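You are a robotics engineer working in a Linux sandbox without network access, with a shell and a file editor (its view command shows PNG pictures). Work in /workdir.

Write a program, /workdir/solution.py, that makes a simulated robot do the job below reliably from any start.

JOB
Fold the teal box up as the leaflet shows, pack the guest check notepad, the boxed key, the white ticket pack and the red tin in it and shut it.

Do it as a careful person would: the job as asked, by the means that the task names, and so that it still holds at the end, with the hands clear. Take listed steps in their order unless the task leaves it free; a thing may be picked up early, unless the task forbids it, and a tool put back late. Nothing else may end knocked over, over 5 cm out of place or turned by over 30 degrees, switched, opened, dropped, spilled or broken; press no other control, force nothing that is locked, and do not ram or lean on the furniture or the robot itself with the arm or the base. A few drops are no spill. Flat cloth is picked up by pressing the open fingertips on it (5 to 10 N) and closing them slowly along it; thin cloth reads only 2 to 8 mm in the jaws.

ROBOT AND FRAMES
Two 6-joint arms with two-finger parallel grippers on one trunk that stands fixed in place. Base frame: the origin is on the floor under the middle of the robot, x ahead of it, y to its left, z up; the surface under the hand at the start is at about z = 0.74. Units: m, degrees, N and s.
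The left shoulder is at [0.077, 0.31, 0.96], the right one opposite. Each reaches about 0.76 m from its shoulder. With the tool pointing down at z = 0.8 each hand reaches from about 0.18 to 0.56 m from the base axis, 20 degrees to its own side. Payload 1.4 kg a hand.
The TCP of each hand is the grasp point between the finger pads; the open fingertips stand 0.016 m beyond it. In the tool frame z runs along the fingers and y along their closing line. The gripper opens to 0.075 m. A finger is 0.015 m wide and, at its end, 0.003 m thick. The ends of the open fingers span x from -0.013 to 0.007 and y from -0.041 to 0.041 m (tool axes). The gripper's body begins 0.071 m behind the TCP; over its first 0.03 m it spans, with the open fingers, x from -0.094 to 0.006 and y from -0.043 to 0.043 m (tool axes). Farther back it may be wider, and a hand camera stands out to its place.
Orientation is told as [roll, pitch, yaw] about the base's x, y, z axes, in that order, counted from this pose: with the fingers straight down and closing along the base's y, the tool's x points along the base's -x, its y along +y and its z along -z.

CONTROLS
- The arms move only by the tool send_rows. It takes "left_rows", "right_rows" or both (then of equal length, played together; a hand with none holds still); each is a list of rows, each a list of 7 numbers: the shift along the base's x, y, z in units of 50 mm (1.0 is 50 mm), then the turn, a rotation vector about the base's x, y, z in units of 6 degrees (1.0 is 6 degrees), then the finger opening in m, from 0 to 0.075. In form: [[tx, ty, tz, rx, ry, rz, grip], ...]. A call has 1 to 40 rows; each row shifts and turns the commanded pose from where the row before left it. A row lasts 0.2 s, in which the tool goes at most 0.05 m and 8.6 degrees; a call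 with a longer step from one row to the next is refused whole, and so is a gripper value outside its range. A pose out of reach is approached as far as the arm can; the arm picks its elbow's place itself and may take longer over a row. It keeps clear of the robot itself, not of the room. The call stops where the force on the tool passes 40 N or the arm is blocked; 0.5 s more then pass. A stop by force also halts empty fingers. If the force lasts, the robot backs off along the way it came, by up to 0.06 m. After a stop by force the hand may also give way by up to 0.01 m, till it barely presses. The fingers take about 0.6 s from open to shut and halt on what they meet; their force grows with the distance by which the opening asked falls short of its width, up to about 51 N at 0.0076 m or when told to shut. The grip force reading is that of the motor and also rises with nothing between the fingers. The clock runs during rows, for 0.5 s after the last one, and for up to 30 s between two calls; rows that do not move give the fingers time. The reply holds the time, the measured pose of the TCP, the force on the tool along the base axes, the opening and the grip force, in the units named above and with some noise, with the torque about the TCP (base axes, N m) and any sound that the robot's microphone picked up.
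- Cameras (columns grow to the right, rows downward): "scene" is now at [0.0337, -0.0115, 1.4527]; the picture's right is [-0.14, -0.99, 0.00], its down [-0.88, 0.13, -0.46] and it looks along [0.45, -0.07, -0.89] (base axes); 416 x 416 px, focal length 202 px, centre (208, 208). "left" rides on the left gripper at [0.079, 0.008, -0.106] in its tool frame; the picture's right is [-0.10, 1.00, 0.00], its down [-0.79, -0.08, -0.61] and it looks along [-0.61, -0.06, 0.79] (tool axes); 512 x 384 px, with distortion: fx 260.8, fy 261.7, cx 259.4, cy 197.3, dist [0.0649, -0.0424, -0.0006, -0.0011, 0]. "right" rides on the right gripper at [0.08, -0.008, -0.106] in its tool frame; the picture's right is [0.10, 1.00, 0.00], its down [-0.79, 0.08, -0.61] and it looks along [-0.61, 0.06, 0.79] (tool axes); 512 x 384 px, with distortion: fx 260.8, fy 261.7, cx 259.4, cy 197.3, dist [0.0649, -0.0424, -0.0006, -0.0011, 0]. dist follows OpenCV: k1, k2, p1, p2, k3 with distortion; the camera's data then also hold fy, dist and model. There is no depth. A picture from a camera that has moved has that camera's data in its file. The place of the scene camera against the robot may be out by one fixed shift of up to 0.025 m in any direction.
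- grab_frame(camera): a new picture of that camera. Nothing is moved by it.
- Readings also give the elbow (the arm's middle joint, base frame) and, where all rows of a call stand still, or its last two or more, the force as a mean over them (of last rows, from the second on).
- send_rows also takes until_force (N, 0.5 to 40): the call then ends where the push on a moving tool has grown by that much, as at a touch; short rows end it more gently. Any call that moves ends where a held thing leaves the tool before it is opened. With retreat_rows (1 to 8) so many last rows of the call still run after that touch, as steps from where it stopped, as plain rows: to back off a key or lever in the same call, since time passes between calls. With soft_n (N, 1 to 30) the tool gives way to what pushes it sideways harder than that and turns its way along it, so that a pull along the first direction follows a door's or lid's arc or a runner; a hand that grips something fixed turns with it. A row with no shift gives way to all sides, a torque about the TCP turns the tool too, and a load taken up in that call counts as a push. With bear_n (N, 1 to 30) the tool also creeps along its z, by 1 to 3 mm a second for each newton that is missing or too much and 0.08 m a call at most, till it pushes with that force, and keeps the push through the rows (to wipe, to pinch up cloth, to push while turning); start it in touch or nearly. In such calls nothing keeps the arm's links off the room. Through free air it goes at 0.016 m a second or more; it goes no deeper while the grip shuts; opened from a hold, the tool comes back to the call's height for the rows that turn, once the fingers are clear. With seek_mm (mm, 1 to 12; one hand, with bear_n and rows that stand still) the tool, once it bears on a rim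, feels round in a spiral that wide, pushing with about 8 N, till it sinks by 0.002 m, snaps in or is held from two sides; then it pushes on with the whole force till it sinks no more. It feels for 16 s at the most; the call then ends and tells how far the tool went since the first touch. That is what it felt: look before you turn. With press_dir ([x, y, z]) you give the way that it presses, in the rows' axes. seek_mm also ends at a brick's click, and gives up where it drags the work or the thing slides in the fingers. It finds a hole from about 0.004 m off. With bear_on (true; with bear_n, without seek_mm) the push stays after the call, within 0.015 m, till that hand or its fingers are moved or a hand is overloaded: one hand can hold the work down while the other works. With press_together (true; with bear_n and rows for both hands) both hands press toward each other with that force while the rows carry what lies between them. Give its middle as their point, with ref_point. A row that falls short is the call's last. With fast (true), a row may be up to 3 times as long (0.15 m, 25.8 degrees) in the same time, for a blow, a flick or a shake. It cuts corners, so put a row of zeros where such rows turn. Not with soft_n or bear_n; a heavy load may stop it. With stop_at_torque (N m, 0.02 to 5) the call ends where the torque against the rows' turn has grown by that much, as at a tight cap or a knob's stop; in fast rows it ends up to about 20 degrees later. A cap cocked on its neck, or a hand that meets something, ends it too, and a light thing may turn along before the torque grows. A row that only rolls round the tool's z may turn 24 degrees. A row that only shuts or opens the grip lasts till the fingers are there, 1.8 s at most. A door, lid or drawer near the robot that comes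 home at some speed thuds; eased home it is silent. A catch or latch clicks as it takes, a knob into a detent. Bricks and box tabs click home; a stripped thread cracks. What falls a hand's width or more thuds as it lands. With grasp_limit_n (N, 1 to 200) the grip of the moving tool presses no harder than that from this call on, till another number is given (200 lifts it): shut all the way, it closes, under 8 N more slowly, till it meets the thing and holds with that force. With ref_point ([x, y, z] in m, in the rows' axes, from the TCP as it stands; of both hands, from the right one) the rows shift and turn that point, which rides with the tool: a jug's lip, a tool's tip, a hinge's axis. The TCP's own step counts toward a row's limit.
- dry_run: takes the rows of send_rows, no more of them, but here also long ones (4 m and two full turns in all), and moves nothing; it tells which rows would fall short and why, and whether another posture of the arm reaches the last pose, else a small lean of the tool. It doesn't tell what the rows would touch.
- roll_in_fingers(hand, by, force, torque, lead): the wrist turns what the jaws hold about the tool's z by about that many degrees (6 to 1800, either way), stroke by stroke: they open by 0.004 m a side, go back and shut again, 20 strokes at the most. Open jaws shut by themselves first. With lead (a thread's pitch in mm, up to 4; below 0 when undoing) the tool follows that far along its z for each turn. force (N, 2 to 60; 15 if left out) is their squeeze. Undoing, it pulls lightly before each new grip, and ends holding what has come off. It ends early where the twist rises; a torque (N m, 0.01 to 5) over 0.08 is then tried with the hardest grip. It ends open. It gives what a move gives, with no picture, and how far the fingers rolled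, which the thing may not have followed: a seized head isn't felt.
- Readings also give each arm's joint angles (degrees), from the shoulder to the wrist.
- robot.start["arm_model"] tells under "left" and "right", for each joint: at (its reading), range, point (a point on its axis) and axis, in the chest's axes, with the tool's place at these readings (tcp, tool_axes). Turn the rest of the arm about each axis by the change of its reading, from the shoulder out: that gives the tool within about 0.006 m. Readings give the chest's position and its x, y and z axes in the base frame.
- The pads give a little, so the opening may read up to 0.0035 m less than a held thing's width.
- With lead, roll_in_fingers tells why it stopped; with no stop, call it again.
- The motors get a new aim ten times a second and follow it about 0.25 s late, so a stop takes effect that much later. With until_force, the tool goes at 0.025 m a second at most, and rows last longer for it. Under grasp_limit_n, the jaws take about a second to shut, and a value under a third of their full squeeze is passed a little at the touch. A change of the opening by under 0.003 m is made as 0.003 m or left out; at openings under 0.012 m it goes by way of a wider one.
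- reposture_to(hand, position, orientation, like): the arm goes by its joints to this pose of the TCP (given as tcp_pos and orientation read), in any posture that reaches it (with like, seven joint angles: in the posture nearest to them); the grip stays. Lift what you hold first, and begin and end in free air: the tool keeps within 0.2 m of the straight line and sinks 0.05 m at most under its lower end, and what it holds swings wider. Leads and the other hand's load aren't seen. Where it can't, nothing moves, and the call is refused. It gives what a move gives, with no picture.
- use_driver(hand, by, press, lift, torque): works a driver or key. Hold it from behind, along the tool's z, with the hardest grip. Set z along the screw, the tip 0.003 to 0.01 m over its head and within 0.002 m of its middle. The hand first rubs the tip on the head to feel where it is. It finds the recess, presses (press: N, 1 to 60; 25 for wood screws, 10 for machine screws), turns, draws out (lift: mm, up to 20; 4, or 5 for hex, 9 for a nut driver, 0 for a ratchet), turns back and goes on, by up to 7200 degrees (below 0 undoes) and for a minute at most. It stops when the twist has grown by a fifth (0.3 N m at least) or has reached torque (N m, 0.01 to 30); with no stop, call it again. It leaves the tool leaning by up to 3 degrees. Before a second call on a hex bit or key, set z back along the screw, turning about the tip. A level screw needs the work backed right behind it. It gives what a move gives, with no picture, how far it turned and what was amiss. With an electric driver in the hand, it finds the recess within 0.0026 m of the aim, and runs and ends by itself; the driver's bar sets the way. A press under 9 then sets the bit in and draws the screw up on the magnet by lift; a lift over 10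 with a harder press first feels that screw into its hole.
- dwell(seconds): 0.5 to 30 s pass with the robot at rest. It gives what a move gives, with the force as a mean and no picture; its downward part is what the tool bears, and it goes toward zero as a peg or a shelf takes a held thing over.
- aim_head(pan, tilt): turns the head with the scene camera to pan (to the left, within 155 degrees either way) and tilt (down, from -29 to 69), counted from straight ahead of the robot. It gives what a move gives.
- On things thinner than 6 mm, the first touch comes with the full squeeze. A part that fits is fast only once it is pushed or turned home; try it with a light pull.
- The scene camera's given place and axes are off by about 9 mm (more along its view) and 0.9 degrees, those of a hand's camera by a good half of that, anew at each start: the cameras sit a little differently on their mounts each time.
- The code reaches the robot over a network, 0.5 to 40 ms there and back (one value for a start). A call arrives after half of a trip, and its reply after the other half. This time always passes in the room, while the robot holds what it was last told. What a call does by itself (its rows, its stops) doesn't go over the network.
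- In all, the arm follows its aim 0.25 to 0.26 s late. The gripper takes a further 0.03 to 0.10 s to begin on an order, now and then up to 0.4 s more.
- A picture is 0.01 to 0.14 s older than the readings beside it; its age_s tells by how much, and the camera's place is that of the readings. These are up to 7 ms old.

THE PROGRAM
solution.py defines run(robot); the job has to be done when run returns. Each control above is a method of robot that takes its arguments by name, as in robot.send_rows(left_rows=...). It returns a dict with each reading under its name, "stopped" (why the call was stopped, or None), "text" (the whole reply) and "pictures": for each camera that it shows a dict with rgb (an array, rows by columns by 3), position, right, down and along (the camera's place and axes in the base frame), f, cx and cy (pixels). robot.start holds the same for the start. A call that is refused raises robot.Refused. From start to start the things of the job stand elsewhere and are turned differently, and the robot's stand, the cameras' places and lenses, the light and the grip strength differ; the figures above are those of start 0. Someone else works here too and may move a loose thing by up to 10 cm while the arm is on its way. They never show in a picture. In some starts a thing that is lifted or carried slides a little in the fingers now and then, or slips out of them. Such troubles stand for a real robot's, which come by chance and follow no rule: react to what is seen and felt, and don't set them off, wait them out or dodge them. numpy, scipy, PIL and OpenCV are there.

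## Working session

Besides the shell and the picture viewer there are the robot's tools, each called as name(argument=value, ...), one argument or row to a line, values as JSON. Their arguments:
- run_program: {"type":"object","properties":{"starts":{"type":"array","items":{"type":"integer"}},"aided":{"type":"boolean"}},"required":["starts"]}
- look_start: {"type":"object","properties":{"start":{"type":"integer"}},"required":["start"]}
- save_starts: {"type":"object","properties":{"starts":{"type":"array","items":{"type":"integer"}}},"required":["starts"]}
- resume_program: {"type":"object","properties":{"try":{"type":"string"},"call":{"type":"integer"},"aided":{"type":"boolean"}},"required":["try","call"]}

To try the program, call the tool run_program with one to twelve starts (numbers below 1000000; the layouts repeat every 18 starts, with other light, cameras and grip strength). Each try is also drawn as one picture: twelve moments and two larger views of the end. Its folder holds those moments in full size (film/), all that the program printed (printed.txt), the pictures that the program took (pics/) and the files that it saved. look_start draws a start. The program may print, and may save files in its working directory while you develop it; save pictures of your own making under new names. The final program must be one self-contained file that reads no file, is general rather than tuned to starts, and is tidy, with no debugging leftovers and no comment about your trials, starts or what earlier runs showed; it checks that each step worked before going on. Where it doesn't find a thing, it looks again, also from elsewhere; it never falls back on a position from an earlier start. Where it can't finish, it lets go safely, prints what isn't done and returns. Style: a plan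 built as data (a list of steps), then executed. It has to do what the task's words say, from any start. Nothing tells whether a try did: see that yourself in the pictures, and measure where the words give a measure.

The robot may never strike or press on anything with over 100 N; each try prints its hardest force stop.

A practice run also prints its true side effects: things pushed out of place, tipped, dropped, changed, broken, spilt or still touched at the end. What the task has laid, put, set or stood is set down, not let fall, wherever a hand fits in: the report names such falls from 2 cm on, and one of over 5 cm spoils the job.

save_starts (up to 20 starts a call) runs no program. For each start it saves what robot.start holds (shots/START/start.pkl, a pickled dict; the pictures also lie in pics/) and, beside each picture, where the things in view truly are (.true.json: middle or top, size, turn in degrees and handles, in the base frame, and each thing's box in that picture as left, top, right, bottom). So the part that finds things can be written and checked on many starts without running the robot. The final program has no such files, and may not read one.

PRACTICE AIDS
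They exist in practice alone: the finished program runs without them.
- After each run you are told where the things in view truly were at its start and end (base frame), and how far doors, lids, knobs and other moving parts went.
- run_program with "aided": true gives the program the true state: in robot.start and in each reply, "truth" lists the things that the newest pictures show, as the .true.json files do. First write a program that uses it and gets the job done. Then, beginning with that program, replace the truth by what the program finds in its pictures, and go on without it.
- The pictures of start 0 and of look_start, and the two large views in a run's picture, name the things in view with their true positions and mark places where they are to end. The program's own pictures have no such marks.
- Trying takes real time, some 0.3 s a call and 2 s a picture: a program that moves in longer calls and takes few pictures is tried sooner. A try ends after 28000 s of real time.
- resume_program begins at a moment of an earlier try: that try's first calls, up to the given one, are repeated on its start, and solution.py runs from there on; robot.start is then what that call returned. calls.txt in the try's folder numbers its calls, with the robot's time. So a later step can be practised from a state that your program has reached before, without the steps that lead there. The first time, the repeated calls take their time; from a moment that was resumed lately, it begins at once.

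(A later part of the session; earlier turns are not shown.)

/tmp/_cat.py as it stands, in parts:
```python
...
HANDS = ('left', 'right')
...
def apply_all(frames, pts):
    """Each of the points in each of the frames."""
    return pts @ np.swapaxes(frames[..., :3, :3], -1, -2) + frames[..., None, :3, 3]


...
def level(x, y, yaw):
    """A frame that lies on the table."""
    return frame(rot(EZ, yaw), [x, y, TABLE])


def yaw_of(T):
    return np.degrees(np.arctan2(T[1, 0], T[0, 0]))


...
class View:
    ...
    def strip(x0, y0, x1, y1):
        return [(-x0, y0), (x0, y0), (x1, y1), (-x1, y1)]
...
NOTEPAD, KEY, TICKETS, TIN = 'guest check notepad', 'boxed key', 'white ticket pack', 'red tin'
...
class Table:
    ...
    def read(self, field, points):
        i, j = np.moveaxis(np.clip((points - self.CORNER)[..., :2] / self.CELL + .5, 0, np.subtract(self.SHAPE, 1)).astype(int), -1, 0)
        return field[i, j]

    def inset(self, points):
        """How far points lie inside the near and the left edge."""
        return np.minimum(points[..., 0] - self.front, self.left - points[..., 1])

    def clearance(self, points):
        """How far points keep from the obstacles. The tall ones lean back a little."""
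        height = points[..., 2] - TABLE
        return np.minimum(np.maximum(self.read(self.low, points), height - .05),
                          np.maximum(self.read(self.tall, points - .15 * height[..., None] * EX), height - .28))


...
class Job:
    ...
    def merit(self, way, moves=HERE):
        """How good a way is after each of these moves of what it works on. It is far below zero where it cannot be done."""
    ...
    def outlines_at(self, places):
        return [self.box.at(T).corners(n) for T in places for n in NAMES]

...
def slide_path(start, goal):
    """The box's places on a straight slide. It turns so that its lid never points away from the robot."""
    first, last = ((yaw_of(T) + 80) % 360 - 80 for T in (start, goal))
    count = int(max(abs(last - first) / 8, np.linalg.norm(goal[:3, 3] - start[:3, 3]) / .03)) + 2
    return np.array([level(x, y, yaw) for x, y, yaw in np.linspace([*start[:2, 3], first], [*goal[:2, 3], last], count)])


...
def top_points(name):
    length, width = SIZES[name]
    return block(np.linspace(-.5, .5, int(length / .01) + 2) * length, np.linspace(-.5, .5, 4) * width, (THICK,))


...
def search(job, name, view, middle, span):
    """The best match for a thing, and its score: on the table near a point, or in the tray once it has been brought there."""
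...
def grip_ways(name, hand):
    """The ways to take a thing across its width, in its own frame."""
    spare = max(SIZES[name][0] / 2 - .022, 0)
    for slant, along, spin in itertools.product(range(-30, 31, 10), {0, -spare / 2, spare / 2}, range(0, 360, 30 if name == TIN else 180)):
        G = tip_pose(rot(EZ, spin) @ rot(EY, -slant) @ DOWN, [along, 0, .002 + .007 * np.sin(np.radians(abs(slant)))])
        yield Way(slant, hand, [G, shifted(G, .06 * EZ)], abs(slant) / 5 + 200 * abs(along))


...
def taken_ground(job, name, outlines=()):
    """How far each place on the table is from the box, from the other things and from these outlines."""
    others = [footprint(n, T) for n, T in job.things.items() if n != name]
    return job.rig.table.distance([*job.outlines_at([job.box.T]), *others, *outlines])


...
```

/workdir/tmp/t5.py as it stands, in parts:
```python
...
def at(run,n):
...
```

View /workdir/tmp/a.png

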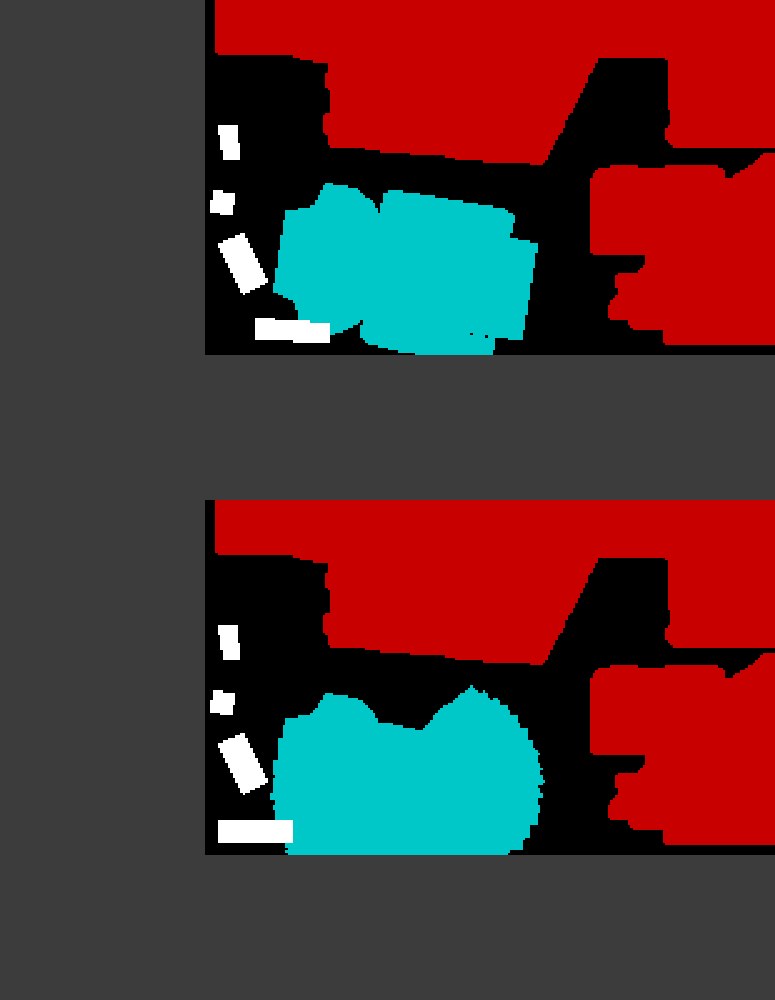

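```bash
cd /workdir && ls -d runs/*_start* | python3 -c "
import sys,re
for l in sys.stdin:
    l=l.strip(); s=int(l.split('start')[1].split('_')[0]) if l.split('start')[1].split('_')[0].isdigit() else -1
    if s%18==7 and int(l.split('/')[1][:3])>=85: print(l)
" | while read d; do echo $d; grep -h "carry\|choose the boxed key\|FAILED\|arrange fold_panel\|slide" $d/dev.txt 2>/dev/null| cut -c1-170 | head -14; done
```

```text
runs/086_start1015
#42  carry boxed key left 30 cost 6.0 room 99 merit -4.9 (0.337,0.015,88) -> (0.615,0.065,150)
#126  arrange fold_panel (0.431,-0.273,-11) worth 3.6 best 12.0 (0.420,-0.280,45) gain 7.3
#126  slide right side+ along 0.000 slant 0 flip 1 cost 0.0 room 99 (0.431,-0.273,-11) -> (0.420,-0.280,45)
#137  arrange fold_panel (0.420,-0.278,45) worth 12.0 best 12.0 (0.420,-0.280,45) gain -0.0
#344  slide right side- along 0.000 slant 0 flip -1 cost 0.0 room 99 (0.456,-0.272,50) -> (0.435,-0.280,15)
#399  slide right side- along 0.000 slant 0 flip 1 cost 0.0 room 99 (0.438,-0.284,16) -> (0.390,-0.280,-5)
#455  arrange fold_panel (0.391,-0.279,-6) worth 2.0 best 11.0 (0.525,-0.400,40) gain 6.7
#456  slide right side- along 0.000 slant 0 flip -1 cost 0.0 room 99 (0.391,-0.279,-6) -> (0.525,-0.400,40)
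#466  arrange fold_panel (0.527,-0.399,40) worth 11.0 best 11.0 (0.525,-0.400,40) gain -0.0
#605  slide right side- along 0.000 slant 0 flip -1 cost 0.0 room 99 (0.528,-0.402,40) -> (0.420,-0.400,25)
#641  carry guest check notepad right 30 cost 6.0 room 99 merit 4.7 (0.472,0.111,26) -> (0.405,-0.363,26)
#659  carry boxed key left 30 cost 6.0 room 99 merit 29.1 (0.615,0.063,150) -> (0.340,0.040,90)
#671  carry boxed key right 0 cost 0.0 room 99 merit 12.0 (0.340,0.037,92) -> (0.430,-0.414,26)
#705  carry white ticket pack left 30 cost 6.0 room 99 merit 32.7 (0.567,0.057,8) -> (0.340,0.040,-90)
runs/092_start1033
#42  carry boxed key left 30 cost 6.0 room 99 merit -5.0 (0.333,0.013,84) -> (0.615,0.065,150)
#127  arrange fold_panel (0.444,-0.278,-10) worth 0.6 best 12.0 (0.435,-0.300,45) gain 10.3
#127  slide right side+ along 0.000 slant 0 flip 1 cost 0.0 room 30 (0.444,-0.278,-10) -> (0.441,-0.284,6)
#137  arrange fold_panel (0.441,-0.285,5) worth -0.9 best 12.0 (0.435,-0.300,45) gain 12.1
#137  slide right side+ along 0.000 slant -15 flip 1 cost 3.0 room 30 (0.441,-0.285,5) -> (0.435,-0.300,45)
#148  arrange fold_panel (0.434,-0.297,44) worth 12.0 best 12.0 (0.435,-0.300,45) gain -0.0
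#363 FAILED the fingers did not get hold of the inner
#367  slide right side- along 0.000 slant 0 flip -1 cost 0.0 room 30 (0.457,-0.332,42) -> (0.435,-0.320,35)
#407  slide right side- along 0.000 slant 0 flip -1 cost 0.0 room 30 (0.426,-0.309,35) -> (0.420,-0.300,10)
#462  slide right side- along 0.000 slant 0 flip 1 cost 0.0 room 30 (0.422,-0.303,10) -> (0.390,-0.300,-5)
#500   ! stop ['roll_inner', 'fold_front', 'carry_out'] stopped in row 3 (right hand): the held thing left the tool; the commanded pose is now the measured one []
#503   ! stop ['roll_inner', 'fold_front', 'carry_out'] stopped in row 2 (right hand): the held thing left the tool; the commanded pose is now the measured one []
#523  arrange fold_panel (0.389,-0.302,-6) worth 1.0 best 11.0 (0.525,-0.420,40) gain 7.8
#524  slide right side- along 0.000 slant 0 flip -1 cost 0.0 room 30 (0.389,-0.302,-6) -> (0.525,-0.420,40)
runs/093_start1051
runs/099_start1087
#42  choose the boxed key None
#42 FAILED no hand gets at the boxed key
#44  choose the boxed key None
#44 FAILED no hand gets at the boxed key
#46  carry boxed key left 0 cost 0.0 room 99 merit 16.8 (0.336,0.011,88) -> (0.330,0.090,90)
#151  arrange fold_panel (0.426,-0.276,-10) worth 4.3 best 12.0 (0.425,-0.280,45) gain 6.7
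#156  choose the boxed key None
#156 FAILED no hand gets at the boxed key
#157  arrange fold_panel (0.427,-0.276,-10) worth 4.3 best 12.0 (0.425,-0.280,45) gain 6.7
#161  choose the boxed key None
#161 FAILED no hand gets at the boxed key
#162  arrange fold_panel (0.427,-0.276,-10) worth 4.3 best 12.0 (0.425,-0.280,45) gain 6.7
#166  choose the boxed key None
#166 FAILED no hand gets at the boxed key
```

```bash
cd /workdir && cat > tmp/t9.py <<'E'
from t5 import *
def spots_fine(job,name,margin,outlines,step,dyaw,xmax):
    table = job.rig.table
    spots = np.array([level(x, y, yaw) for x in np.arange(table.front + .035, xmax, step)
                      for y in np.arange(-.16, table.left - .03, step) for yaw in range(0, 360, dyaw)])
    points = apply_all(spots, top_points(name))
    room = table.read(taken_ground(job, name, outlines), points).min(1)
    ok=(room>margin) & (table.inset(points).min(1) > .015) & (table.clearance(points).min(1) > .02)
    return spots[ok],room[ok]
for n,goal in ((42,None),(156,level(.425,-.28,45))):
    job=at('099_start1087',n); name=KEY
    table=job.rig.table
    outlines=job.outlines_at([job.box.T]) if goal is None else job.outlines_at(slide_path(job.box.T,goal))
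    for margin,step,dyaw,xmax in ((.018,.025,30,.62),(.018,.025,30,.68),(.018,.0125,15,.62),(.018,.0125,15,.68),(.01,.0125,15,.68)):
        t=time.time()
        spots,room=spots_fine(job,name,margin,outlines,step,dyaw,xmax)
        m=np.max([job.merit(w,spots) for h in HANDS for w in grip_ways(name,h)],0) if len(spots) else np.array([])
        print(n,margin,step,dyaw,xmax,len(spots),'grippable',(m>-50).sum(), round(time.time()-t,1))
        for k in np.argsort(-m)[:4]: print('     ',spots[k][:2,3],round(yaw_of(spots[k])),round(room[k],3),round(m[k],1))
E
python3 tmp/t9.py; cat src/body.py src/rig.py | head -300
```

```text
42 0.018 0.025 30 0.62 2 grippable 2 0.1
      [0.325 0.09 ] 90 0.018 12.0
      [0.325 0.09 ] -90 0.018 12.0
42 0.018 0.025 30 0.68 24 grippable 8 0.1
      [0.325 0.09 ] 90 0.018 12.0
      [0.325 0.09 ] -90 0.018 12.0
      [0.625 0.04 ] 150 0.018 -1.8
      [0.625 0.04 ] -30 0.018 -1.8
42 0.018 0.0125 15 0.62 16 grippable 16 0.4
      [0.325 0.09 ] 90 0.018 12.0
      [0.325 0.09 ] -90 0.018 12.0
      [0.6   0.053] 135 0.018 2.9
      [0.6   0.053] -45 0.018 2.9
42 0.018 0.0125 15 0.68 188 grippable 62 0.4
      [0.325 0.09 ] 90 0.018 12.0
      [0.325 0.09 ] -90 0.018 12.0
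      [0.6   0.053] 135 0.018 2.9
      [0.6   0.053] -45 0.018 2.9
42 0.01 0.0125 15 0.68 332 grippable 126 0.5
      [0.325 0.09 ] 90 0.018 12.0
      [0.325 0.09 ] -90 0.018 12.0
      [0.337 0.09 ] 90 0.015 12.0
      [0.337 0.09 ] -90 0.015 12.0
156 0.018 0.025 30 0.62 2 grippable 2 0.1
      [0.6  0.04] 120 0.018 -1.7
      [0.6  0.04] -60 0.018 -1.7
156 0.018 0.025 30 0.68 48 grippable 10 0.1
      [0.6  0.04] 120 0.018 -1.7
      [0.6  0.04] -60 0.018 -1.7
      [0.625 0.04 ] 150 0.027 -1.8
      [0.625 0.04 ] -30 0.027 -1.8
156 0.018 0.0125 15 0.62 26 grippable 26 0.3
      [0.6   0.053] -45 0.018 2.9
      [0.6   0.053] 135 0.018 2.9
      [0.613 0.065] 150 0.018 2.7
      [0.613 0.065] -30 0.018 2.7
156 0.018 0.0125 15 0.68 350 grippable 84 0.6
      [0.6   0.053] -45 0.018 2.9
      [0.6   0.053] 135 0.018 2.9
      [0.613 0.065] 150 0.018 2.7
      [0.613 0.065] -30 0.018 2.7
156 0.01 0.0125 15 0.68 546 grippable 158 0.6
      [0.6   0.065] -30 0.011 4.4
      [0.6   0.065] 150 0.011 4.4
      [0.6   0.065] 165 0.011 4.3
      [0.6   0.065] -15 0.011 4.3


OPEN, TIP = 0.075, 0.016
FINGER_PARTS = 8
STIFFNESS = np.array([80, 80, 80, 10, 10, 10.0])


def tip_pose(R, point, y=0.0):
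    """The tool pose that has the end of the fingers, y off their middle, at a point."""
    return frame(R, np.asarray(point) - R @ np.array([0, y, TIP]))


def block(xs, ys, zs):
    return np.array([[x, y, z] for x in xs for y in ys for z in zs])


def loaded(hand, T, force, spot=(0, 0, TIP)):
    """The pose to ask for so that the soft arm, standing at T, presses there with a spot of its hand."""
    q = inverse(hand, T)
    nudged = apply_all(forward(hand, q + np.vstack([np.zeros(6), .01 * np.eye(6)])), np.array([spot]))[:, 0]
    give = np.degrees((nudged[1:] - nudged[0]) @ force / np.radians(.01) / STIFFNESS)
    depth = np.linalg.norm((nudged[1:] - nudged[0]).T @ give / .01)
    return forward(hand, q + give / max(1, abs(give).max() / 11, depth / .08)) @ inv(forward(hand, q)) @ T


BEAM = block((-.1, .175), (-.45, .45), (.79, .887))
HAND_EXTREMES = np.vstack([[.084, 0, -.122], block((-.005,), (-.043, .043), (-.016,)),
                           block((-.086, 0), (-.055, .055), (-.06,)), block((-.041,), (-.018, .018), (-.171,))])


def off_trunk(hand, T):
    """By how many millimetres the hand keeps off the beam that carries the arms, and off its own shoulder."""
    x, y, z = np.moveaxis(apply_all(T, HAND_EXTREMES), -1, 0)
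    return 1000 * np.minimum(np.maximum(x - .182, z - .887), np.maximum(np.hypot(x - .06, y - .3 * SIDE[hand]) - .088, z - 1.03)).min(-1)


def joint_room(hand, q, spare):
    """By how many degrees joint angles keep within the arm's limits, or by how many millimetres beyond a spare off the robot itself."""
    limits = np.minimum(q - Q_RANGE[:, 0], Q_RANGE[:, 1] - q).min(-1)
    return np.min([limits, 77 - q[..., 0], 197 - q[..., 2] - abs(q[..., 3]), off_trunk(hand, forward(hand, q)) - spare], 0)


def hand_parts(gap):
    """Corners of the convex parts of a hand, in its tool frame."""
    slices = [(.016, -.005, .003), (0, -.016, .0045), (-.025, -.041, .012), (-.05, -.062, .026), (-.069, -.062, .026)]
    fingers = [np.vstack([block((x, .007), (s * gap / 2, s * (gap / 2 + thick)), (z,)) for z, x, thick in pair])
               for s in (-1, 1) for pair in zip(slices, slices[1:])]
    return fingers + [block((-.094, .007), (-.045, .045), (-.069, -.10)), block((-.08, -.008), (-.036, .036), (-.10, -.2)),
                      block((-.01, .075), (-.012, .012), (-.11, -.135)), block((.062, .102), (-.03, .03), (-.095, -.135))]


def arm_parts(hand, q, gap):
    """Corners of the convex parts of a whole arm, in the base frame."""
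    links, (points, _) = link_frames(hand, q), joint_lines(hand)
    shoulder, elbow, wrist, _, hub = (apply(links[j], points[j]) for j in (1, 2, 3, 4, 5))
    motor = apply(links[3], points[4] + [.07, 0, 0])
    ball = np.vstack([np.eye(3), -np.eye(3), block((-.6, .6), (-.6, .6), (-.6, .6))])
    rods = [np.vstack([a + ball * r, b + ball * r])
            for a, b, r in ((shoulder, elbow, .055), (elbow, wrist, .06), (wrist, hub, .05), (hub, motor, .045))]
    return [apply(forward(hand, q), part) for part in hand_parts(gap)] + rods


HAND_BODY = np.vstack([block((-.094, .007), (-.045, .045), (-.069,)), block((.102,), (-.03, .03), (-.095, -.135)),
                       block((-.08,), (-.036, .036), (-.2,))])


def hand_outline(gap):
    return np.vstack([block((0,), (-gap / 2 - .0025, gap / 2 + .0025), (TIP,)), HAND_BODY])


@functools.lru_cache(None)
def hand_faces(gap):
    return [ConvexHull(part).equations for part in hand_parts(gap)]


def hand_clearance(T, gap, points):
    """About how far the hand keeps from a cloud of points, up to three centimetres."""
    P = apply(inv(T), points)
    P = P[np.linalg.norm(P - [0, 0, -.09], axis=1) < .17]
    return min((P @ E[:, :3].T + E[:, 3]).max(1).min(initial=.03) for E in hand_faces(round(gap, 3)))


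def clear_of(points, poses, gap):
    """By how many millimetres the hand keeps off the points, and its body off the table, in all these poses."""
    return 1000 * min(min(hand_clearance(T, gap, points), apply(T, HAND_BODY)[:, 2].min() - TABLE - .012) for T in poses)


def arms_apart(left_poses, right_poses):
    """For each pose of the left hand, by about how many millimetres that arm keeps off the right one in all its poses."""
    points = np.array([np.vstack(arm_parts('left', q, 0)) for q in inverse('left', np.array(left_poses))])
    faces = [ConvexHull(part).equations for q in inverse('right', np.array(right_poses)) for part in arm_parts('right', q, 0)[FINGER_PARTS:]]
    return 1000 * np.min([(points @ E[:, :3].T + E[:, 3]).max(2).min(1) for E in faces], 0)


class Failed(Exception):
    """A step that did not come off."""


class Rig:
    """The two arms and the cameras. Its poses are real ones: the motors' readings put right by the calibration."""

    def __init__(self, robot):
        self.robot = robot
        self.reply = robot.start
        self.table, self.head, self.clicks = None, None, 0
        self.forget_calibration()
        self.aim = {h: self.read_pose(h) for h in HANDS}
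        self.grip = {h: float(np.clip(self.gap(h), 0, OPEN)) for h in HANDS}

    def forget_calibration(self):
        self.offsets = {h: np.zeros(6) for h in HANDS}
        self.bases = {h: np.eye(4) for h in HANDS}
        self.mounts = {camera: np.eye(4) for camera in (*HANDS, 'scene')}

    def call(self, control, **arguments):
        try:
            self.reply = {**self.reply, 'stopped': None, 'heard': '', **getattr(self.robot, control)(**arguments)}
        except self.robot.Refused as refusal:
            raise Failed(f'{control} was refused: {refusal}') from None
        self.clicks += str(self.reply['heard']).count('click')
        return self.reply

    def gap(self, hand):
        return self.reply[hand + '_finger_gap']

    def force(self, hand):
        return np.array(self.reply[hand + '_contact_force'])

    def torque(self, hand):
        return np.array(self.reply[hand + '_wrist_torque'])

    def read_pose(self, hand):
        R = Rot.from_euler('xyz', self.reply[hand + '_orientation'], degrees=True).as_matrix()
        return frame(R @ DOWN, self.reply[hand + '_tcp_pos'])

    def to_real(self, hand, T):
        q = inverse(hand, T)
        return self.bases[hand] @ forward(hand, q + sag(q) + self.offsets[hand])

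    def motor_angles(self, hand, poses, reach=np.inf):
        q = inverse(hand, inv(self.bases[hand]) @ poses, reach) - self.offsets[hand]
        return q - sag(q)

    def to_motor(self, hand, T):
        """The pose to ask the motors for, held within their range."""
        return forward(hand, np.clip(self.motor_angles(hand, T, REACH), *(Q_RANGE + (1, -1)).T))

    def pose(self, hand):
        return self.to_real(hand, self.read_pose(hand))

    def target(self, hand):
        return self.to_real(hand, self.aim[hand])

    def joints(self, hand):
        return inverse(hand, self.pose(hand))

    def room(self, hand, poses, spare=0.0, gap=OPEN):
        """By how many degrees poses keep within the arm's range, or by how many millimetres off what stands on the table."""
        room = joint_room(hand, self.motor_angles(hand, poses), spare)
        if self.table is None:
            return room
        return np.minimum(room, 1000 * self.table.clearance(apply_all(poses, hand_outline(gap))).min(-1))

    def rows_to(self, stations, step, turn):
        """Cuts the way from the hands' aims through the stations into pieces of one row each."""
        last, rows = {h: self.aim[h] for h in stations[0]}, []
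        for station in stations:
            length = max(max(np.linalg.norm(T[:3, 3] - last[h][:3, 3]) / step, np.linalg.norm(turn_between(last[h], T)) / turn)
                         for h, (T, _) in station.items())
            pieces = max(int(np.ceil(length - 1e-6)), 1)
            rows += [{h: (blend(last[h], T, (k + 1) / pieces), gap) for h, (T, gap) in station.items()} for k in range(pieces)]
            last = {h: T for h, (T, _) in station.items()}
        return rows

    def send(self, rows, options):
        """Plays rows. Gives how many of them were begun."""
        arguments = {}
        for h in rows[0]:
            poses = [self.aim[h]] + [row[h][0] for row in rows]
            arguments[h + '_rows'] = [np.r_[(B - A)[:3, 3] / .05, turn_between(A, B) / 6, row[h][1]].tolist()
                                      for A, B, row in zip(poses, poses[1:], rows)]
        reply = self.call('send_rows', **arguments, **options)
        short = [h for h in rows[0] if f'{h} hand out of reach' in reply['text']]
        cause = reply['stopped'] or (reply['text'].partition('out of reach')[2] if short else '')
        done = min(int(re.search(r'row (\d+)|$', cause)[1] or len(rows)), len(rows))
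        for h, (T, gap) in rows[done - 1].items():
            self.aim[h], self.grip[h] = T, gap
        if reply['stopped']:
            self.aim = {h: self.read_pose(h) for h in HANDS}
        for h in rows[0] if reply['stopped'] else short:
            self.take_up(h, self.read_pose(h))
        self.reply['stopped'] = reply['stopped']
        return done

    def take_up(self, hand, T):
        """Rows only tell changes, and after a stop it is not known what they start from: this sets the hand's aim outright."""
        self.aim[hand] = T
        with contextlib.suppress(Failed):
            self.call('reposture_to', hand=hand, position=T[:3, 3].tolist(), like=self.reply[hand + '_joint angles'],
                      orientation=Rot.from_matrix(T[:3, :3] @ DOWN).as_euler('xyz', degrees=True).tolist())

    def move(self, paths, grip=None, step=0.04, turn=7.0, rest=0, **options):
        """Takes the hands through lists of poses, in step with each other. Tells whether they got to the end.

        A hand's grip is one opening, or one for each of its poses."""
        hands, count = {*paths, *(grip or {})}, max(map(len, paths.values()), default=1)
        ways = {h: [self.to_motor(h, T) for T in paths.get(h, ())] or [self.aim[h]] for h in HANDS}
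        gaps = {h: np.broadcast_to({**self.grip, **(grip or {})}[h], count) for h in HANDS}
        stations = [{h: (ways[h][min(i, len(ways[h]) - 1)], float(gaps[h][i])) for h in HANDS} for i in range(count)]
        rows = self.rows_to(stations + stations[-1:] * rest, step, turn)
        while rows:
            done = self.send([{h: row[h] for h in hands} for row in rows[:40]], options)
            stopped = self.reply['stopped']
            if stopped and 'left the tool' not in stopped:
                return False
            if stopped:
                hands, done = HANDS, min(done, len(rows) - 1)
            rows = rows[done:] and self.rows_to(rows[done:], step, turn)
        return True

    def make_up(self, hand, T):
        """Makes up for what the soft arm has stayed short of a pose, along the table."""
        for _ in range(2):
            miss = (T - self.pose(hand))[:3, 3] * (1, 1, 0)
            if np.linalg.norm(miss) > .002:
                self.move({hand: [shifted(self.target(hand), np.clip(.8 * miss, -.012, .012))]}, rest=1)

    def route(self, hand, T, height):
        """A way through free air: ease off whatever the hand presses on, straight up to a height, over by the joints, straight down."""
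        pressing = np.linalg.norm((self.target(hand) - self.pose(hand))[:3, 3]) > .015
        start = self.pose(hand) if pressing else self.target(hand)
        height = min(height, max(start[2, 3], T[2, 3])) if np.linalg.norm((T - start)[:2, 3]) < .04 else height
        up, down = ([shifted(end, EZ * rise) for rise in np.linspace(0, most, int(np.ceil(most / .045)) + 1)]
                    for end in (start, T) for most in [max(height - end[2, 3], 0)])
        a, b = (np.clip(inverse(hand, way[-1], REACH), *Q_RANGE.T) for way in (up, down))
        count = int(max(np.abs(b - a).max() / 7, np.linalg.norm(down[-1][:3, 3] - up[-1][:3, 3]) / .035)) + 1
        s = np.linspace(0, 1, count + 1)[1:, None]

        def over(reach_first):
            share = s + reach_first * s * (1 - s) * (-1, 1, 1, 1, -1, -1)
            return [shifted(P, EZ * max(height - P[2, 3], 0)) for q in a + (b - a) * share for P in [forward(hand, q)]]

        best = max(map(over, (0, 1, -1)), key=lambda way: self.room(hand, np.array(way[:-1])).min(initial=20) if count > 1 else 0)
        return [start] * 3 * int(pressing) + up[1:] + best[:-1] + down[::-1]

    def travel(self, targets, height=TABLE + .13, **options):
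        if not self.move({h: self.route(h, T, height) for h, T in targets.items()}, step=.048, turn=8.4, **options):
            raise Failed(f"an arm was stopped on its way: {self.reply['stopped']}")
        if any(np.linalg.norm((T - self.pose(h))[:3, 3]) > .04 for h, T in targets.items()):
            raise Failed('an arm did not get where it was sent')

    def park_pose(self, hand):
        return frame(rot(EZ, 30 * SIDE[hand]) @ DOWN, [.24, .45 * SIDE[hand], 1.0])

    def park(self, *hands):
        away = [h for h in hands if np.linalg.norm((self.target(h) - self.park_pose(h))[:3, 3]) > .03]
        if away:
            self.travel({h: self.park_pose(h) for h in away}, height=TABLE + .19)

    def aim_head(self, pan, tilt):
        if self.head != (pan, tilt):
            self.call('aim_head', pan=pan, tilt=tilt)
            self.head = (pan, tilt)

    def look(self, camera):
        view = View(self.call('grab_frame', camera=camera)['pictures'][camera])
        view.camera, view.told = camera, view.T
        view.tool = self.read_pose(camera) if camera in HANDS else None
        view.T = self.camera_pose(view)
        view.free &= 1 - view.covered([BEAM], 3)
        for hand in HANDS:
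            parts = arm_parts(hand, self.joints(hand), self.gap(hand))
            view.free &= 1 - view.covered(parts[:FINGER_PARTS + 1] if hand == camera else parts, 4 if camera == 'scene' else 7)
        return view

    def camera_pose(self, view):
        if view.tool is None:
            return view.told @ self.mounts['scene']
        return self.to_real(view.camera, view.tool) @ inv(view.tool) @ view.told @ self.mounts[view.camera]
```

```bash
cd /workdir && cp -r src old/src18 && cat tmp/ed.py && python3 - <<'E'
import glob,re,collections
out=collections.defaultdict(list)
for d in sorted(glob.glob('runs/*_start*')):
    r=int(d.split('/')[1][:3])
    if r<80: continue
    try: t=open(d+'/dev.txt').read().splitlines()
    except: continue
    s=int(re.search(r'start(\d+)',d)[1]); step=-1
    for l in t:
        m=re.search(r'STEP (\d+)',l)
        if m: step=int(m[1])
        if step<13 and (' carry ' in l and 'carry_out' not in l or re.search('choose the (boxed|red|white|guest)',l)): out[s%18].append((d.split('/')[1],step,l[:150]))
for k in sorted(out):
    print('layout',k)
    for x in out[k][-8:]: print('   ',*x)
E
```

```text
def sub(f,a,b,n=1):
    p='/workdir/src/'+f; s=open(p).read(); assert s.count(a)>=1,(f,a); assert n==0 or s.count(a)==n,(f,a,s.count(a)); open(p,'w').write(s.replace(a,b))
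def between(f,a,b,new):
    """replace from the start of a up to the start of b"""
    p='/workdir/src/'+f; s=open(p).read(); i=s.index(a); j=s.index(b,i+1) if b else len(s); open(p,'w').write(s[:i]+new+s[j:])
layout 1
    082_start1009 6 #241  carry guest check notepad left 0 cost 0.0 room 99 merit 15.9 (0.364,0.090,94) -> (0.325,0.140,180)
    082_start1009 6 #256  carry red tin right 0 cost 0.0 room 99 merit 10.8 (0.490,-0.045,-8) -> (0.525,-0.135,120)
    082_start1009 8 #385  carry red tin right 30 cost 6.0 room 99 merit 2.8 (0.526,-0.137,-8) -> (0.550,-0.010,30)
    092_start1027 2 #48  carry boxed key left 0 cost 0.0 room 99 merit 5.3 (0.238,0.061,98) -> (0.485,0.140,180)
    092_start1027 6 #239  carry guest check notepad left 0 cost 0.0 room 99 merit 16.8 (0.363,0.091,96) -> (0.335,0.140,180)
    092_start1027 6 #254  carry red tin right 0 cost 0.0 room 99 merit 11.9 (0.489,-0.044,-8) -> (0.410,0.065,150)
    098_start1081 2 #52  carry boxed key left 0 cost 0.0 room 99 merit 5.1 (0.238,0.061,98) -> (0.435,0.090,90)
    098_start1081 6 #299  carry red tin right 0 cost 0.0 room 99 merit 12.9 (0.489,-0.045,-8) -> (0.285,0.140,180)
layout 2
    086_start1010 2 #42  carry boxed key left 0 cost 0.0 room 99 merit 17.1 (0.375,0.098,134) -> (0.340,0.140,90)
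    086_start1010 6 #227  carry boxed key left 30 cost 6.0 room 99 merit 3.8 (0.343,0.138,90) -> (0.590,0.140,120)
    092_start1028 2 #42  carry boxed key left 0 cost 0.0 room 99 merit 17.2 (0.370,0.098,132) -> (0.335,0.140,90)
    094_start1046 2 #42  carry boxed key left 0 cost 0.0 room 99 merit 17.2 (0.369,0.098,132) -> (0.340,0.140,90)
    097_start1064 2 #42  carry boxed key left 0 cost 0.0 room 99 merit 17.2 (0.370,0.098,132) -> (0.340,0.140,90)
    098_start1082 2 #42  carry boxed key left 0 cost 0.0 room 99 merit 17.2 (0.370,0.097,132) -> (0.340,0.140,90)
    099_start1100 2 #42  carry boxed key left 0 cost 0.0 room 99 merit 16.3 (0.372,0.100,132) -> (0.395,0.140,120)
layout 3
    086_start1011 2 #58  carry boxed key left 0 cost 0.0 room 99 merit 17.4 (0.361,0.182,72) -> (0.310,0.240,0)
    086_start1011 2 #73  carry red tin left 0 cost 0.0 room 99 merit 14.0 (0.507,0.057,-8) -> (0.460,0.240,180)
    092_start1029 8 #381  carry red tin left 20 cost 4.0 room 99 merit 13.5 (0.507,0.057,-8) -> (0.460,0.215,-30)
    099_start1101 7 #270  carry boxed key left 0 cost 0.0 room 99 merit 18.3 (0.363,0.181,72) -> (0.310,0.240,0)
    099_start1101 8 #347  carry red tin left 0 cost 0.0 room 99 merit 15.9 (0.507,0.055,-8) -> (0.460,0.240,-60)
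layout 4
    099_start1084 6 #200  carry red tin left 20 cost 4.0 room 99 merit 11.0 (0.562,0.091,-8) -> (0.440,0.290,90)
layout 5
    092_start1031 6 #240  carry boxed key left 0 cost 0.0 room 99 merit 18.2 (0.367,0.147,172) -> (0.390,0.240,180)
layout 6
    092_start1032 3 #115  carry red tin left -10 cost 2.0 room 99 merit 13.7 (0.499,0.004,-8) -> (0.415,0.165,-60)
    092_start1032 7 #312  carry boxed key left 30 cost 6.0 room 99 merit -0.7 (0.337,0.120,122) -> (0.565,0.015,120)
    099_start1086 6 #239  carry guest check notepad left 10 cost 2.0 room 99 merit 13.8 (0.506,0.138,26) -> (0.460,0.190,0)
    099_start1086 6 #254  carry boxed key right -20 cost 4.0 room 99 merit -3.7 (0.339,0.118,120) -> (0.585,-0.160,90)
    099_start1086 6 #269  carry red tin left -20 cost 4.0 room 99 merit 10.1 (0.498,0.003,-8) -> (0.285,0.190,180)
layout 7
    092_start1033 2 #42  carry boxed key left 30 cost 6.0 room 99 merit -5.0 (0.333,0.013,84) -> (0.615,0.065,150)
    099_start1087 2 #42  choose the boxed key None
    099_start1087 2 #44  choose the boxed key None
    099_start1087 2 #46  carry boxed key left 0 cost 0.0 room 99 merit 16.8 (0.336,0.011,88) -> (0.330,0.090,90)
    099_start1087 4 #156  choose the boxed key None
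    099_start1087 4 #161  choose the boxed key None
    099_start1087 4 #166  choose the boxed key None
    099_start1087 4 #171  choose the boxed key None
layout 8
    086_start1016 6 #231  carry guest check notepad left 0 cost 0.0 room 99 merit 18.5 (0.383,0.046,50) -> (0.390,0.115,-30)
    086_start1016 6 #246  carry red tin right -10 cost 2.0 room 99 merit 12.6 (0.514,-0.064,-8) -> (0.290,0.115,180)
    092_start1034 8 #344  carry red tin right 0 cost 0.0 room 99 merit 13.2 (0.513,-0.062,-8) -> (0.340,0.115,-150)
layout 9
    092_start1035 6 #263  carry red tin left 20 cost 4.0 room 99 merit 12.6 (0.514,0.011,-8) -> (0.465,0.140,0)
    094_start1053 6 #230  carry boxed key left 0 cost 0.0 room 99 merit 18.7 (0.396,0.096,92) -> (0.385,0.140,90)
    097_start1071 6 #263  carry boxed key left 0 cost 0.0 room 99 merit 18.6 (0.396,0.098,90) -> (0.440,0.140,120)
    097_start1071 6 #278  carry red tin left 20 cost 4.0 room 99 merit 9.3 (0.516,0.011,-8) -> (0.390,0.090,90)
    099_start1089 6 #229  carry boxed key left 0 cost 0.0 room 99 merit 18.6 (0.396,0.098,90) -> (0.390,0.140,90)
    099_start1089 6 #244  carry red tin left 20 cost 4.0 room 99 merit 12.3 (0.517,0.011,-8) -> (0.465,0.140,0)
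layout 12
    082_start1002 2 #52  carry red tin left -10 cost 2.0 room 99 merit 13.3 (0.240,-0.053,-8) -> (0.325,0.140,-90)
    082_start1002 4 #130  carry boxed key left 30 cost 6.0 room 99 merit -4.3 (0.244,0.085,80) -> (0.525,0.115,-150)
    089_start1020 2 #48  carry red tin left -10 cost 2.0 room 99 merit 12.4 (0.238,-0.058,-8) -> (0.485,0.140,30)
    089_start1020 4 #123  carry boxed key left 30 cost 6.0 room 99 merit -4.2 (0.247,0.081,82) -> (0.610,0.090,150)
    092_start1038 2 #42  carry boxed key right 30 cost 6.0 room 99 merit 1.2 (0.247,0.076,82) -> (0.505,0.115,30)
    092_start1038 2 #57  carry red tin left -10 cost 2.0 room 99 merit 14.6 (0.237,-0.053,-8) -> (0.255,0.140,0)
    098_start1074 2 #70  carry red tin left -10 cost 2.0 room 99 merit 13.3 (0.237,-0.056,-8) -> (0.315,0.140,180)
    098_start1074 4 #145  carry boxed key left 30 cost 6.0 room 99 merit -1.8 (0.246,0.076,82) -> (0.540,0.140,180)
layout 15
    086_start1005 2 #73  carry guest check notepad left 0 cost 0.0 room 99 merit 17.2 (0.438,0.126,0) -> (0.450,0.240,30)
    089_start1005 2 #73  carry guest check notepad left 0 cost 0.0 room 99 merit 17.2 (0.438,0.126,0) -> (0.450,0.240,30)
    089_start1023 2 #42  carry guest check notepad left 0 cost 0.0 room 99 merit 16.1 (0.445,0.124,0) -> (0.465,0.215,0)
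    097_start1041 2 #42  carry guest check notepad left 0 cost 0.0 room 99 merit 17.2 (0.447,0.124,0) -> (0.465,0.240,0)
    097_start1059 2 #42  carry guest check notepad left 0 cost 0.0 room 99 merit 17.7 (0.441,0.123,0) -> (0.340,0.240,0)
    098_start1077 2 #42  carry guest check notepad left 0 cost 0.0 room 99 merit 17.7 (0.442,0.124,0) -> (0.340,0.240,0)
layout 16
    082_start1006 6 #217  carry boxed key left 0 cost 0.0 room 99 merit 17.9 (0.328,0.160,108) -> (0.340,0.190,180)
    097_start1060 6 #204  carry boxed key left 0 cost 0.0 room 99 merit 17.8 (0.328,0.159,110) -> (0.340,0.190,180)
```

```bash
cd /workdir && grep -n "STEP\|FAILED\|slide\|arrange\|nudge\|! stop" runs/099_start1100/dev.txt | cut -c1-190; cat runs/099_start1100/printed.txt | tail -5; ls runs/099_start1100/
```

```text
1:#0 STEP 0 find the box t=0
2:#36 STEP 1 find the things t=74
7:#41 STEP 2 fold up one side t=74
39:#138 STEP 3 turn the box so that its lid is on the left t=240
40:#138 STEP 4 fold up the other side t=240
41:#138  arrange fold_panel (0.452,-0.260,23) worth -2.2 best 12.0 (0.425,-0.300,45) gain 13.5
42:#138  slide right side+ along 0.000 slant -15 flip 1 cost 3.0 room 30 (0.452,-0.260,23) -> (0.425,-0.300,45)
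45:#149  arrange fold_panel (0.430,-0.301,45) worth 11.1 best 12.0 (0.425,-0.300,45) gain 0.9
64:#210 STEP 5 loosen the inner wall t=352
65:#210  arrange loosen_inner_wall (0.435,-0.292,46) worth 7.7 best 12.0 (0.425,-0.300,45) gain 4.2
66:#210  slide right side- along 0.000 slant 0 flip -1 cost 0.0 room 30 (0.435,-0.292,46) -> (0.425,-0.300,45)
69:#221  arrange loosen_inner_wall (0.430,-0.297,46) worth 9.8 best 12.0 (0.425,-0.300,45) gain 2.1
95:#301 STEP 6 turn in the ears t=497
96:#301  arrange fold_ears (0.421,-0.293,46) worth -166.5 best 12.0 (0.410,-0.300,10) gain 177.8
97:#301  slide right side- along 0.000 slant 0 flip -1 cost 0.0 room 30 (0.421,-0.293,46) -> (0.410,-0.300,10)
100:#312  arrange fold_ears (0.412,-0.299,11) worth 12.0 best 12.0 (0.410,-0.300,10) gain -0.0
114:#355 STEP 7 fold up the front wall and roll the inner wall over the ears t=625
115:#355  arrange fold_front (0.422,-0.300,12) worth -132.3 best 11.8 (0.380,-0.280,0) gain 143.5
116:#356  slide right side- along 0.000 slant 0 flip 1 cost 0.0 room 30 (0.422,-0.300,12) -> (0.380,-0.280,0)
119:#367  arrange fold_front (0.384,-0.280,0) worth 12.0 best 11.8 (0.380,-0.280,0) gain -0.2
128:#393   ! stop ['roll_inner', 'fold_front', 'carry_out'] stopped in row 3 (right hand): the held thing left the tool; the commanded pose is now the measured one []
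129:#396   ! stop ['roll_inner', 'fold_front', 'carry_out'] stopped in row 2 (right hand): the held thing left the tool; the commanded pose is now the measured one []
141:#416 STEP 8 fold up the first wing t=728
142:#416  arrange fold_panel (0.379,-0.281,-0) worth -124.7 best 6.9 (0.530,-0.380,45) gain 129.4
143:#417  slide right side- along 0.000 slant 0 flip -1 cost 0.0 room 30 (0.379,-0.281,-0) -> (0.530,-0.380,45)
146:#427  arrange fold_panel (0.530,-0.380,45) worth 7.2 best 6.9 (0.530,-0.380,45) gain -0.2
165:#488 STEP 9 fold up the second wing t=845
180:#536 STEP 10 fold up the flap t=921
181:#536  arrange fold_panel (0.528,-0.378,46) worth 8.2 best 12.0 (0.515,-0.380,35) gain 3.5
182:#536  slide right side- along 0.000 slant 0 flip -1 cost 0.0 room 30 (0.528,-0.378,46) -> (0.515,-0.380,35)
185:#546  arrange fold_panel (0.515,-0.380,36) worth 12.0 best 12.0 (0.515,-0.380,35) gain -0.0
200:#589 STEP 11 fold up the back wall t=1003
201:#589  arrange fold_back (0.521,-0.377,36) worth -113.7 best 11.7 (0.425,-0.320,30) gain 124.3
202:#589  slide right side- along 0.000 slant 0 flip -1 cost 0.0 room 30 (0.521,-0.377,36) -> (0.425,-0.320,30)
205:#599  arrange fold_back (0.428,-0.323,30) worth 10.8 best 11.7 (0.425,-0.320,30) gain 0.8
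217:#621 STEP 12 lay the box ready t=1063
218:#621  arrange lay_ready (0.425,-0.315,31) worth 4.0 best 9.1 (0.425,-0.340,10) gain 4.5
219:#621  slide right side- along 0.000 slant 0 flip -1 cost 0.0 room 30 (0.425,-0.315,31) -> (0.425,-0.340,10)
222:#632  arrange lay_ready (0.426,-0.340,11) worth 9.1 best 9.1 (0.425,-0.340,10) gain -0.0
223:#632 STEP 13 pack the guest check notepad t=1081
226:#635  arrange slide_aside (0.427,-0.339,12) worth -3.1 best 12.0 (0.425,-0.420,10) gain 14.4
227:#635  slide right side- along 0.000 slant 0 flip -1 cost 0.0 room 30 (0.427,-0.339,12) -> (0.425,-0.420,10)
230:#646  arrange slide_aside (0.424,-0.420,11) worth 12.0 best 12.0 (0.425,-0.420,10) gain -0.0
238:#675 STEP 14 pack the boxed key t=1150
249:#693 FAILED the box is no longer within reach
252:#698  arrange pack (0.404,-0.531,9) worth 6.4 best 12.0 (0.425,-0.440,10) gain 4.8
253:#698  slide right side- along 0.000 slant 0 flip -1 cost 0.0 room 30 (0.404,-0.531,9) -> (0.425,-0.440,10)
256:#709  arrange pack (0.422,-0.440,11) worth 11.7 best 12.0 (0.425,-0.440,10) gain 0.2
266:#726 STEP 15 pack the white ticket pack t=1241
282:#758 STEP 16 pack the red tin t=1310
293:#787 STEP 17 shut the lid t=1371
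295:#789  arrange shut (0.425,-0.442,14) worth -149.6 best 12.0 (0.440,-0.340,15) gain 160.8
296:#789  slide right side- along 0.000 slant 0 flip -1 cost 0.0 room 30 (0.425,-0.442,14) -> (0.440,-0.340,15)
299:#801  arrange shut (0.434,-0.337,18) worth 12.0 best 12.0 (0.440,-0.340,15) gain -0.1
693 Trying again: the box is no longer within reach.
done 828
calls.txt
dev.txt
film
film.png
log.pkl
pics
printed.txt
solution.py
```

```bash
cd /workdir && sed -n 223,266p runs/099_start1100/dev.txt | cut -c1-200; sed -n '660,700p' runs/099_start1100/calls.txt | cut -c1-160; ls runs/099_start1100/pics | tail -60 | head -40; cat tmp/pics.py
```

```text
#632 STEP 13 pack the guest check notepad t=1081
#634   see (0.427,-0.339,12) shares [0.57]  
#635   spot guest check notepad scene (0.496,0.129,96) 1.48 
#635  arrange slide_aside (0.427,-0.339,12) worth -3.1 best 12.0 (0.425,-0.420,10) gain 14.4
#635  slide right side- along 0.000 slant 0 flip -1 cost 0.0 room 30 (0.427,-0.339,12) -> (0.425,-0.420,10)
#638   see right (0.426,-0.339,11) shares [0.51]  
#646   see right (0.424,-0.420,11) shares [0.53]  
#646  arrange slide_aside (0.424,-0.420,11) worth 12.0 best 12.0 (0.425,-0.420,10) gain -0.0
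#646  carry guest check notepad left 0 cost 0.0 room 99 merit 38.3 (0.496,0.129,96) -> (0.395,-0.010,180)
#649   spot guest check notepad left (0.490,0.122,98) 1.59 
#659   spot guest check notepad left (0.397,-0.001,-2) 1.61 
#659  carry guest check notepad right 0 cost 0.0 room 99 merit 12.0 (0.397,-0.001,-2) -> (0.418,-0.388,11)
#662   spot guest check notepad right (0.400,0.002,-2) 1.60 
#669   see right (0.426,-0.417,11) shares [0.47]  
#675   spot guest check notepad right (0.546,-0.444,4) 0.38 (0.419,-0.385,10) 1.72 
#675 STEP 14 pack the boxed key t=1150
#677   see (0.428,-0.417,12) shares [0.56]  
#678   spot boxed key scene (0.396,0.136,118) 1.58 
#678  carry boxed key right -10 cost 7.1 room 99 merit -4.9 (0.396,0.136,118) -> (0.433,-0.441,-168)
#680   spot boxed key right (0.400,0.138,118) 1.33 
#687   see right (0.415,-0.427,7) shares [0.18]  
#687   see right (0.406,-0.545,11) shares [0.37]  
#687   see right (0.408,-0.545,12) shares [0.37]  
#687   see right (0.404,-0.534,10) shares [0.48]  flap:61>11
#687   held boxed key -0.027 0.26
#693   spot boxed key right (0.397,0.135,116) 1.32 (0.306,-0.490,28) 0.25 
#693 FAILED the box is no longer within reach
#697   see (0.404,-0.531,9) shares [0.47]  
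#698   see (0.404,-0.531,9) shares [0.47]  
#698  arrange pack (0.404,-0.531,9) worth 6.4 best 12.0 (0.425,-0.440,10) gain 4.8
#698  slide right side- along 0.000 slant 0 flip -1 cost 0.0 room 30 (0.404,-0.531,9) -> (0.425,-0.440,10)
#701   see right (0.404,-0.529,8) shares [0.49]  
#709   see right (0.422,-0.440,11) shares [0.46]  
#709  arrange pack (0.422,-0.440,11) worth 11.7 best 12.0 (0.425,-0.440,10) gain 0.2
#711   spot boxed key scene (0.394,0.135,116) 1.57 (0.467,-0.494,4) -0.07 
#711  carry boxed key right 30 cost 11.1 room 99 merit -1.7 (0.394,0.135,116) -> (0.427,-0.465,11)
#713   spot boxed key right (0.393,0.142,118) 1.48 (0.496,-0.460,-8) 0.25 
#720   see right (0.425,-0.439,13) shares [0.37]  
#720   see right (0.425,-0.439,13) shares [0.37]  
#720   see right (0.425,-0.438,13) shares [0.36]  
#720   see right (0.425,-0.439,13) shares [0.38]  
#720   held boxed key -0.011 0.74
#726   spot boxed key right (0.343,-0.483,10) 0.31 (0.429,-0.467,10) 1.32 
#726 STEP 15 pack the white ticket pack t=1241
660 1127.2 s send_rows
661 1131.7 s send_rows
662 1131.8 s grab_frame
663 1132.6 s send_rows
664 1133.5 s send_rows
665 1135.1 s send_rows
666 1137.2 s send_rows
667 1142.5 s send_rows
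668 1142.6 s grab_frame
669 1142.6 s grab_frame
670 1144.3 s send_rows
671 1145.2 s send_rows
672 1146.9 s send_rows
673 1148.1 s send_rows
674 1149.8 s send_rows
675 1149.8 s grab_frame
676 1152.7 s send_rows
677 1152.7 s grab_frame
678 1153.0 s grab_frame
679 1158.5 s send_rows
680 1158.5 s grab_frame
681 1159.5 s send_rows
682 1160.4 s send_rows
683 1161.9 s send_rows
684 1164.5 s send_rows
685 1171.8 s send_rows
686 1171.9 s grab_frame
687 1171.9 s grab_frame
688 1180.7 s send_rows
689 1181.7 s send_rows
690 1183.4 s send_rows
691 1184.5 s send_rows
692 1186.2 s send_rows
693 1186.3 s grab_frame
694 1188.1 s send_rows
695 1189.5 s send_rows
696 1193.9 s send_rows
697 1193.9 s grab_frame
698 1194.2 s grab_frame
699 1197.8 s send_rows
700 1197.8 s grab_frame
761_scene.json
761_scene.png
763_left.json
763_left.png
771_scene.json
771_scene.png
772_scene.json
772_scene.png
774_right.json
774_right.png
780_scene.json
780_scene.png
781_right.json
781_right.png
787_right.json
787_right.png
789_scene.json
789_scene.png
790_scene.json
790_scene.png
791_scene.json
791_scene.png
792_scene.json
792_scene.png
794_left.json
794_left.png
803_scene.json
803_scene.png
804_scene.json
804_scene.png
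806_right.json
806_right.png
812_scene.json
812_scene.png
813_right.json
813_right.png
819_right.json
819_right.png
821_scene.json
821_scene.png
import sys,glob,cv2,numpy as np
sys.path.insert(0,'tmp')
from lib import sheet
run=sys.argv[1]; sc=float(sys.argv[2]); ims=[]
for a in sys.argv[3:]:
    f=glob.glob(f'runs/{run}/pics/{int(a):03d}_*.png')[0]
    im=cv2.imread(f)[:,:,::-1].copy(); im=cv2.resize(im,None,fx=sc,fy=sc,interpolation=cv2.INTER_AREA if sc<1 else cv2.INTER_CUBIC)
    cv2.putText(im,f.split('/')[-1][:-4],(3,14),0,.5,(255,0,255),2); ims.append(im)
sheet(ims,min(len(ims),max(1,int(1560//(512*sc)))))
```

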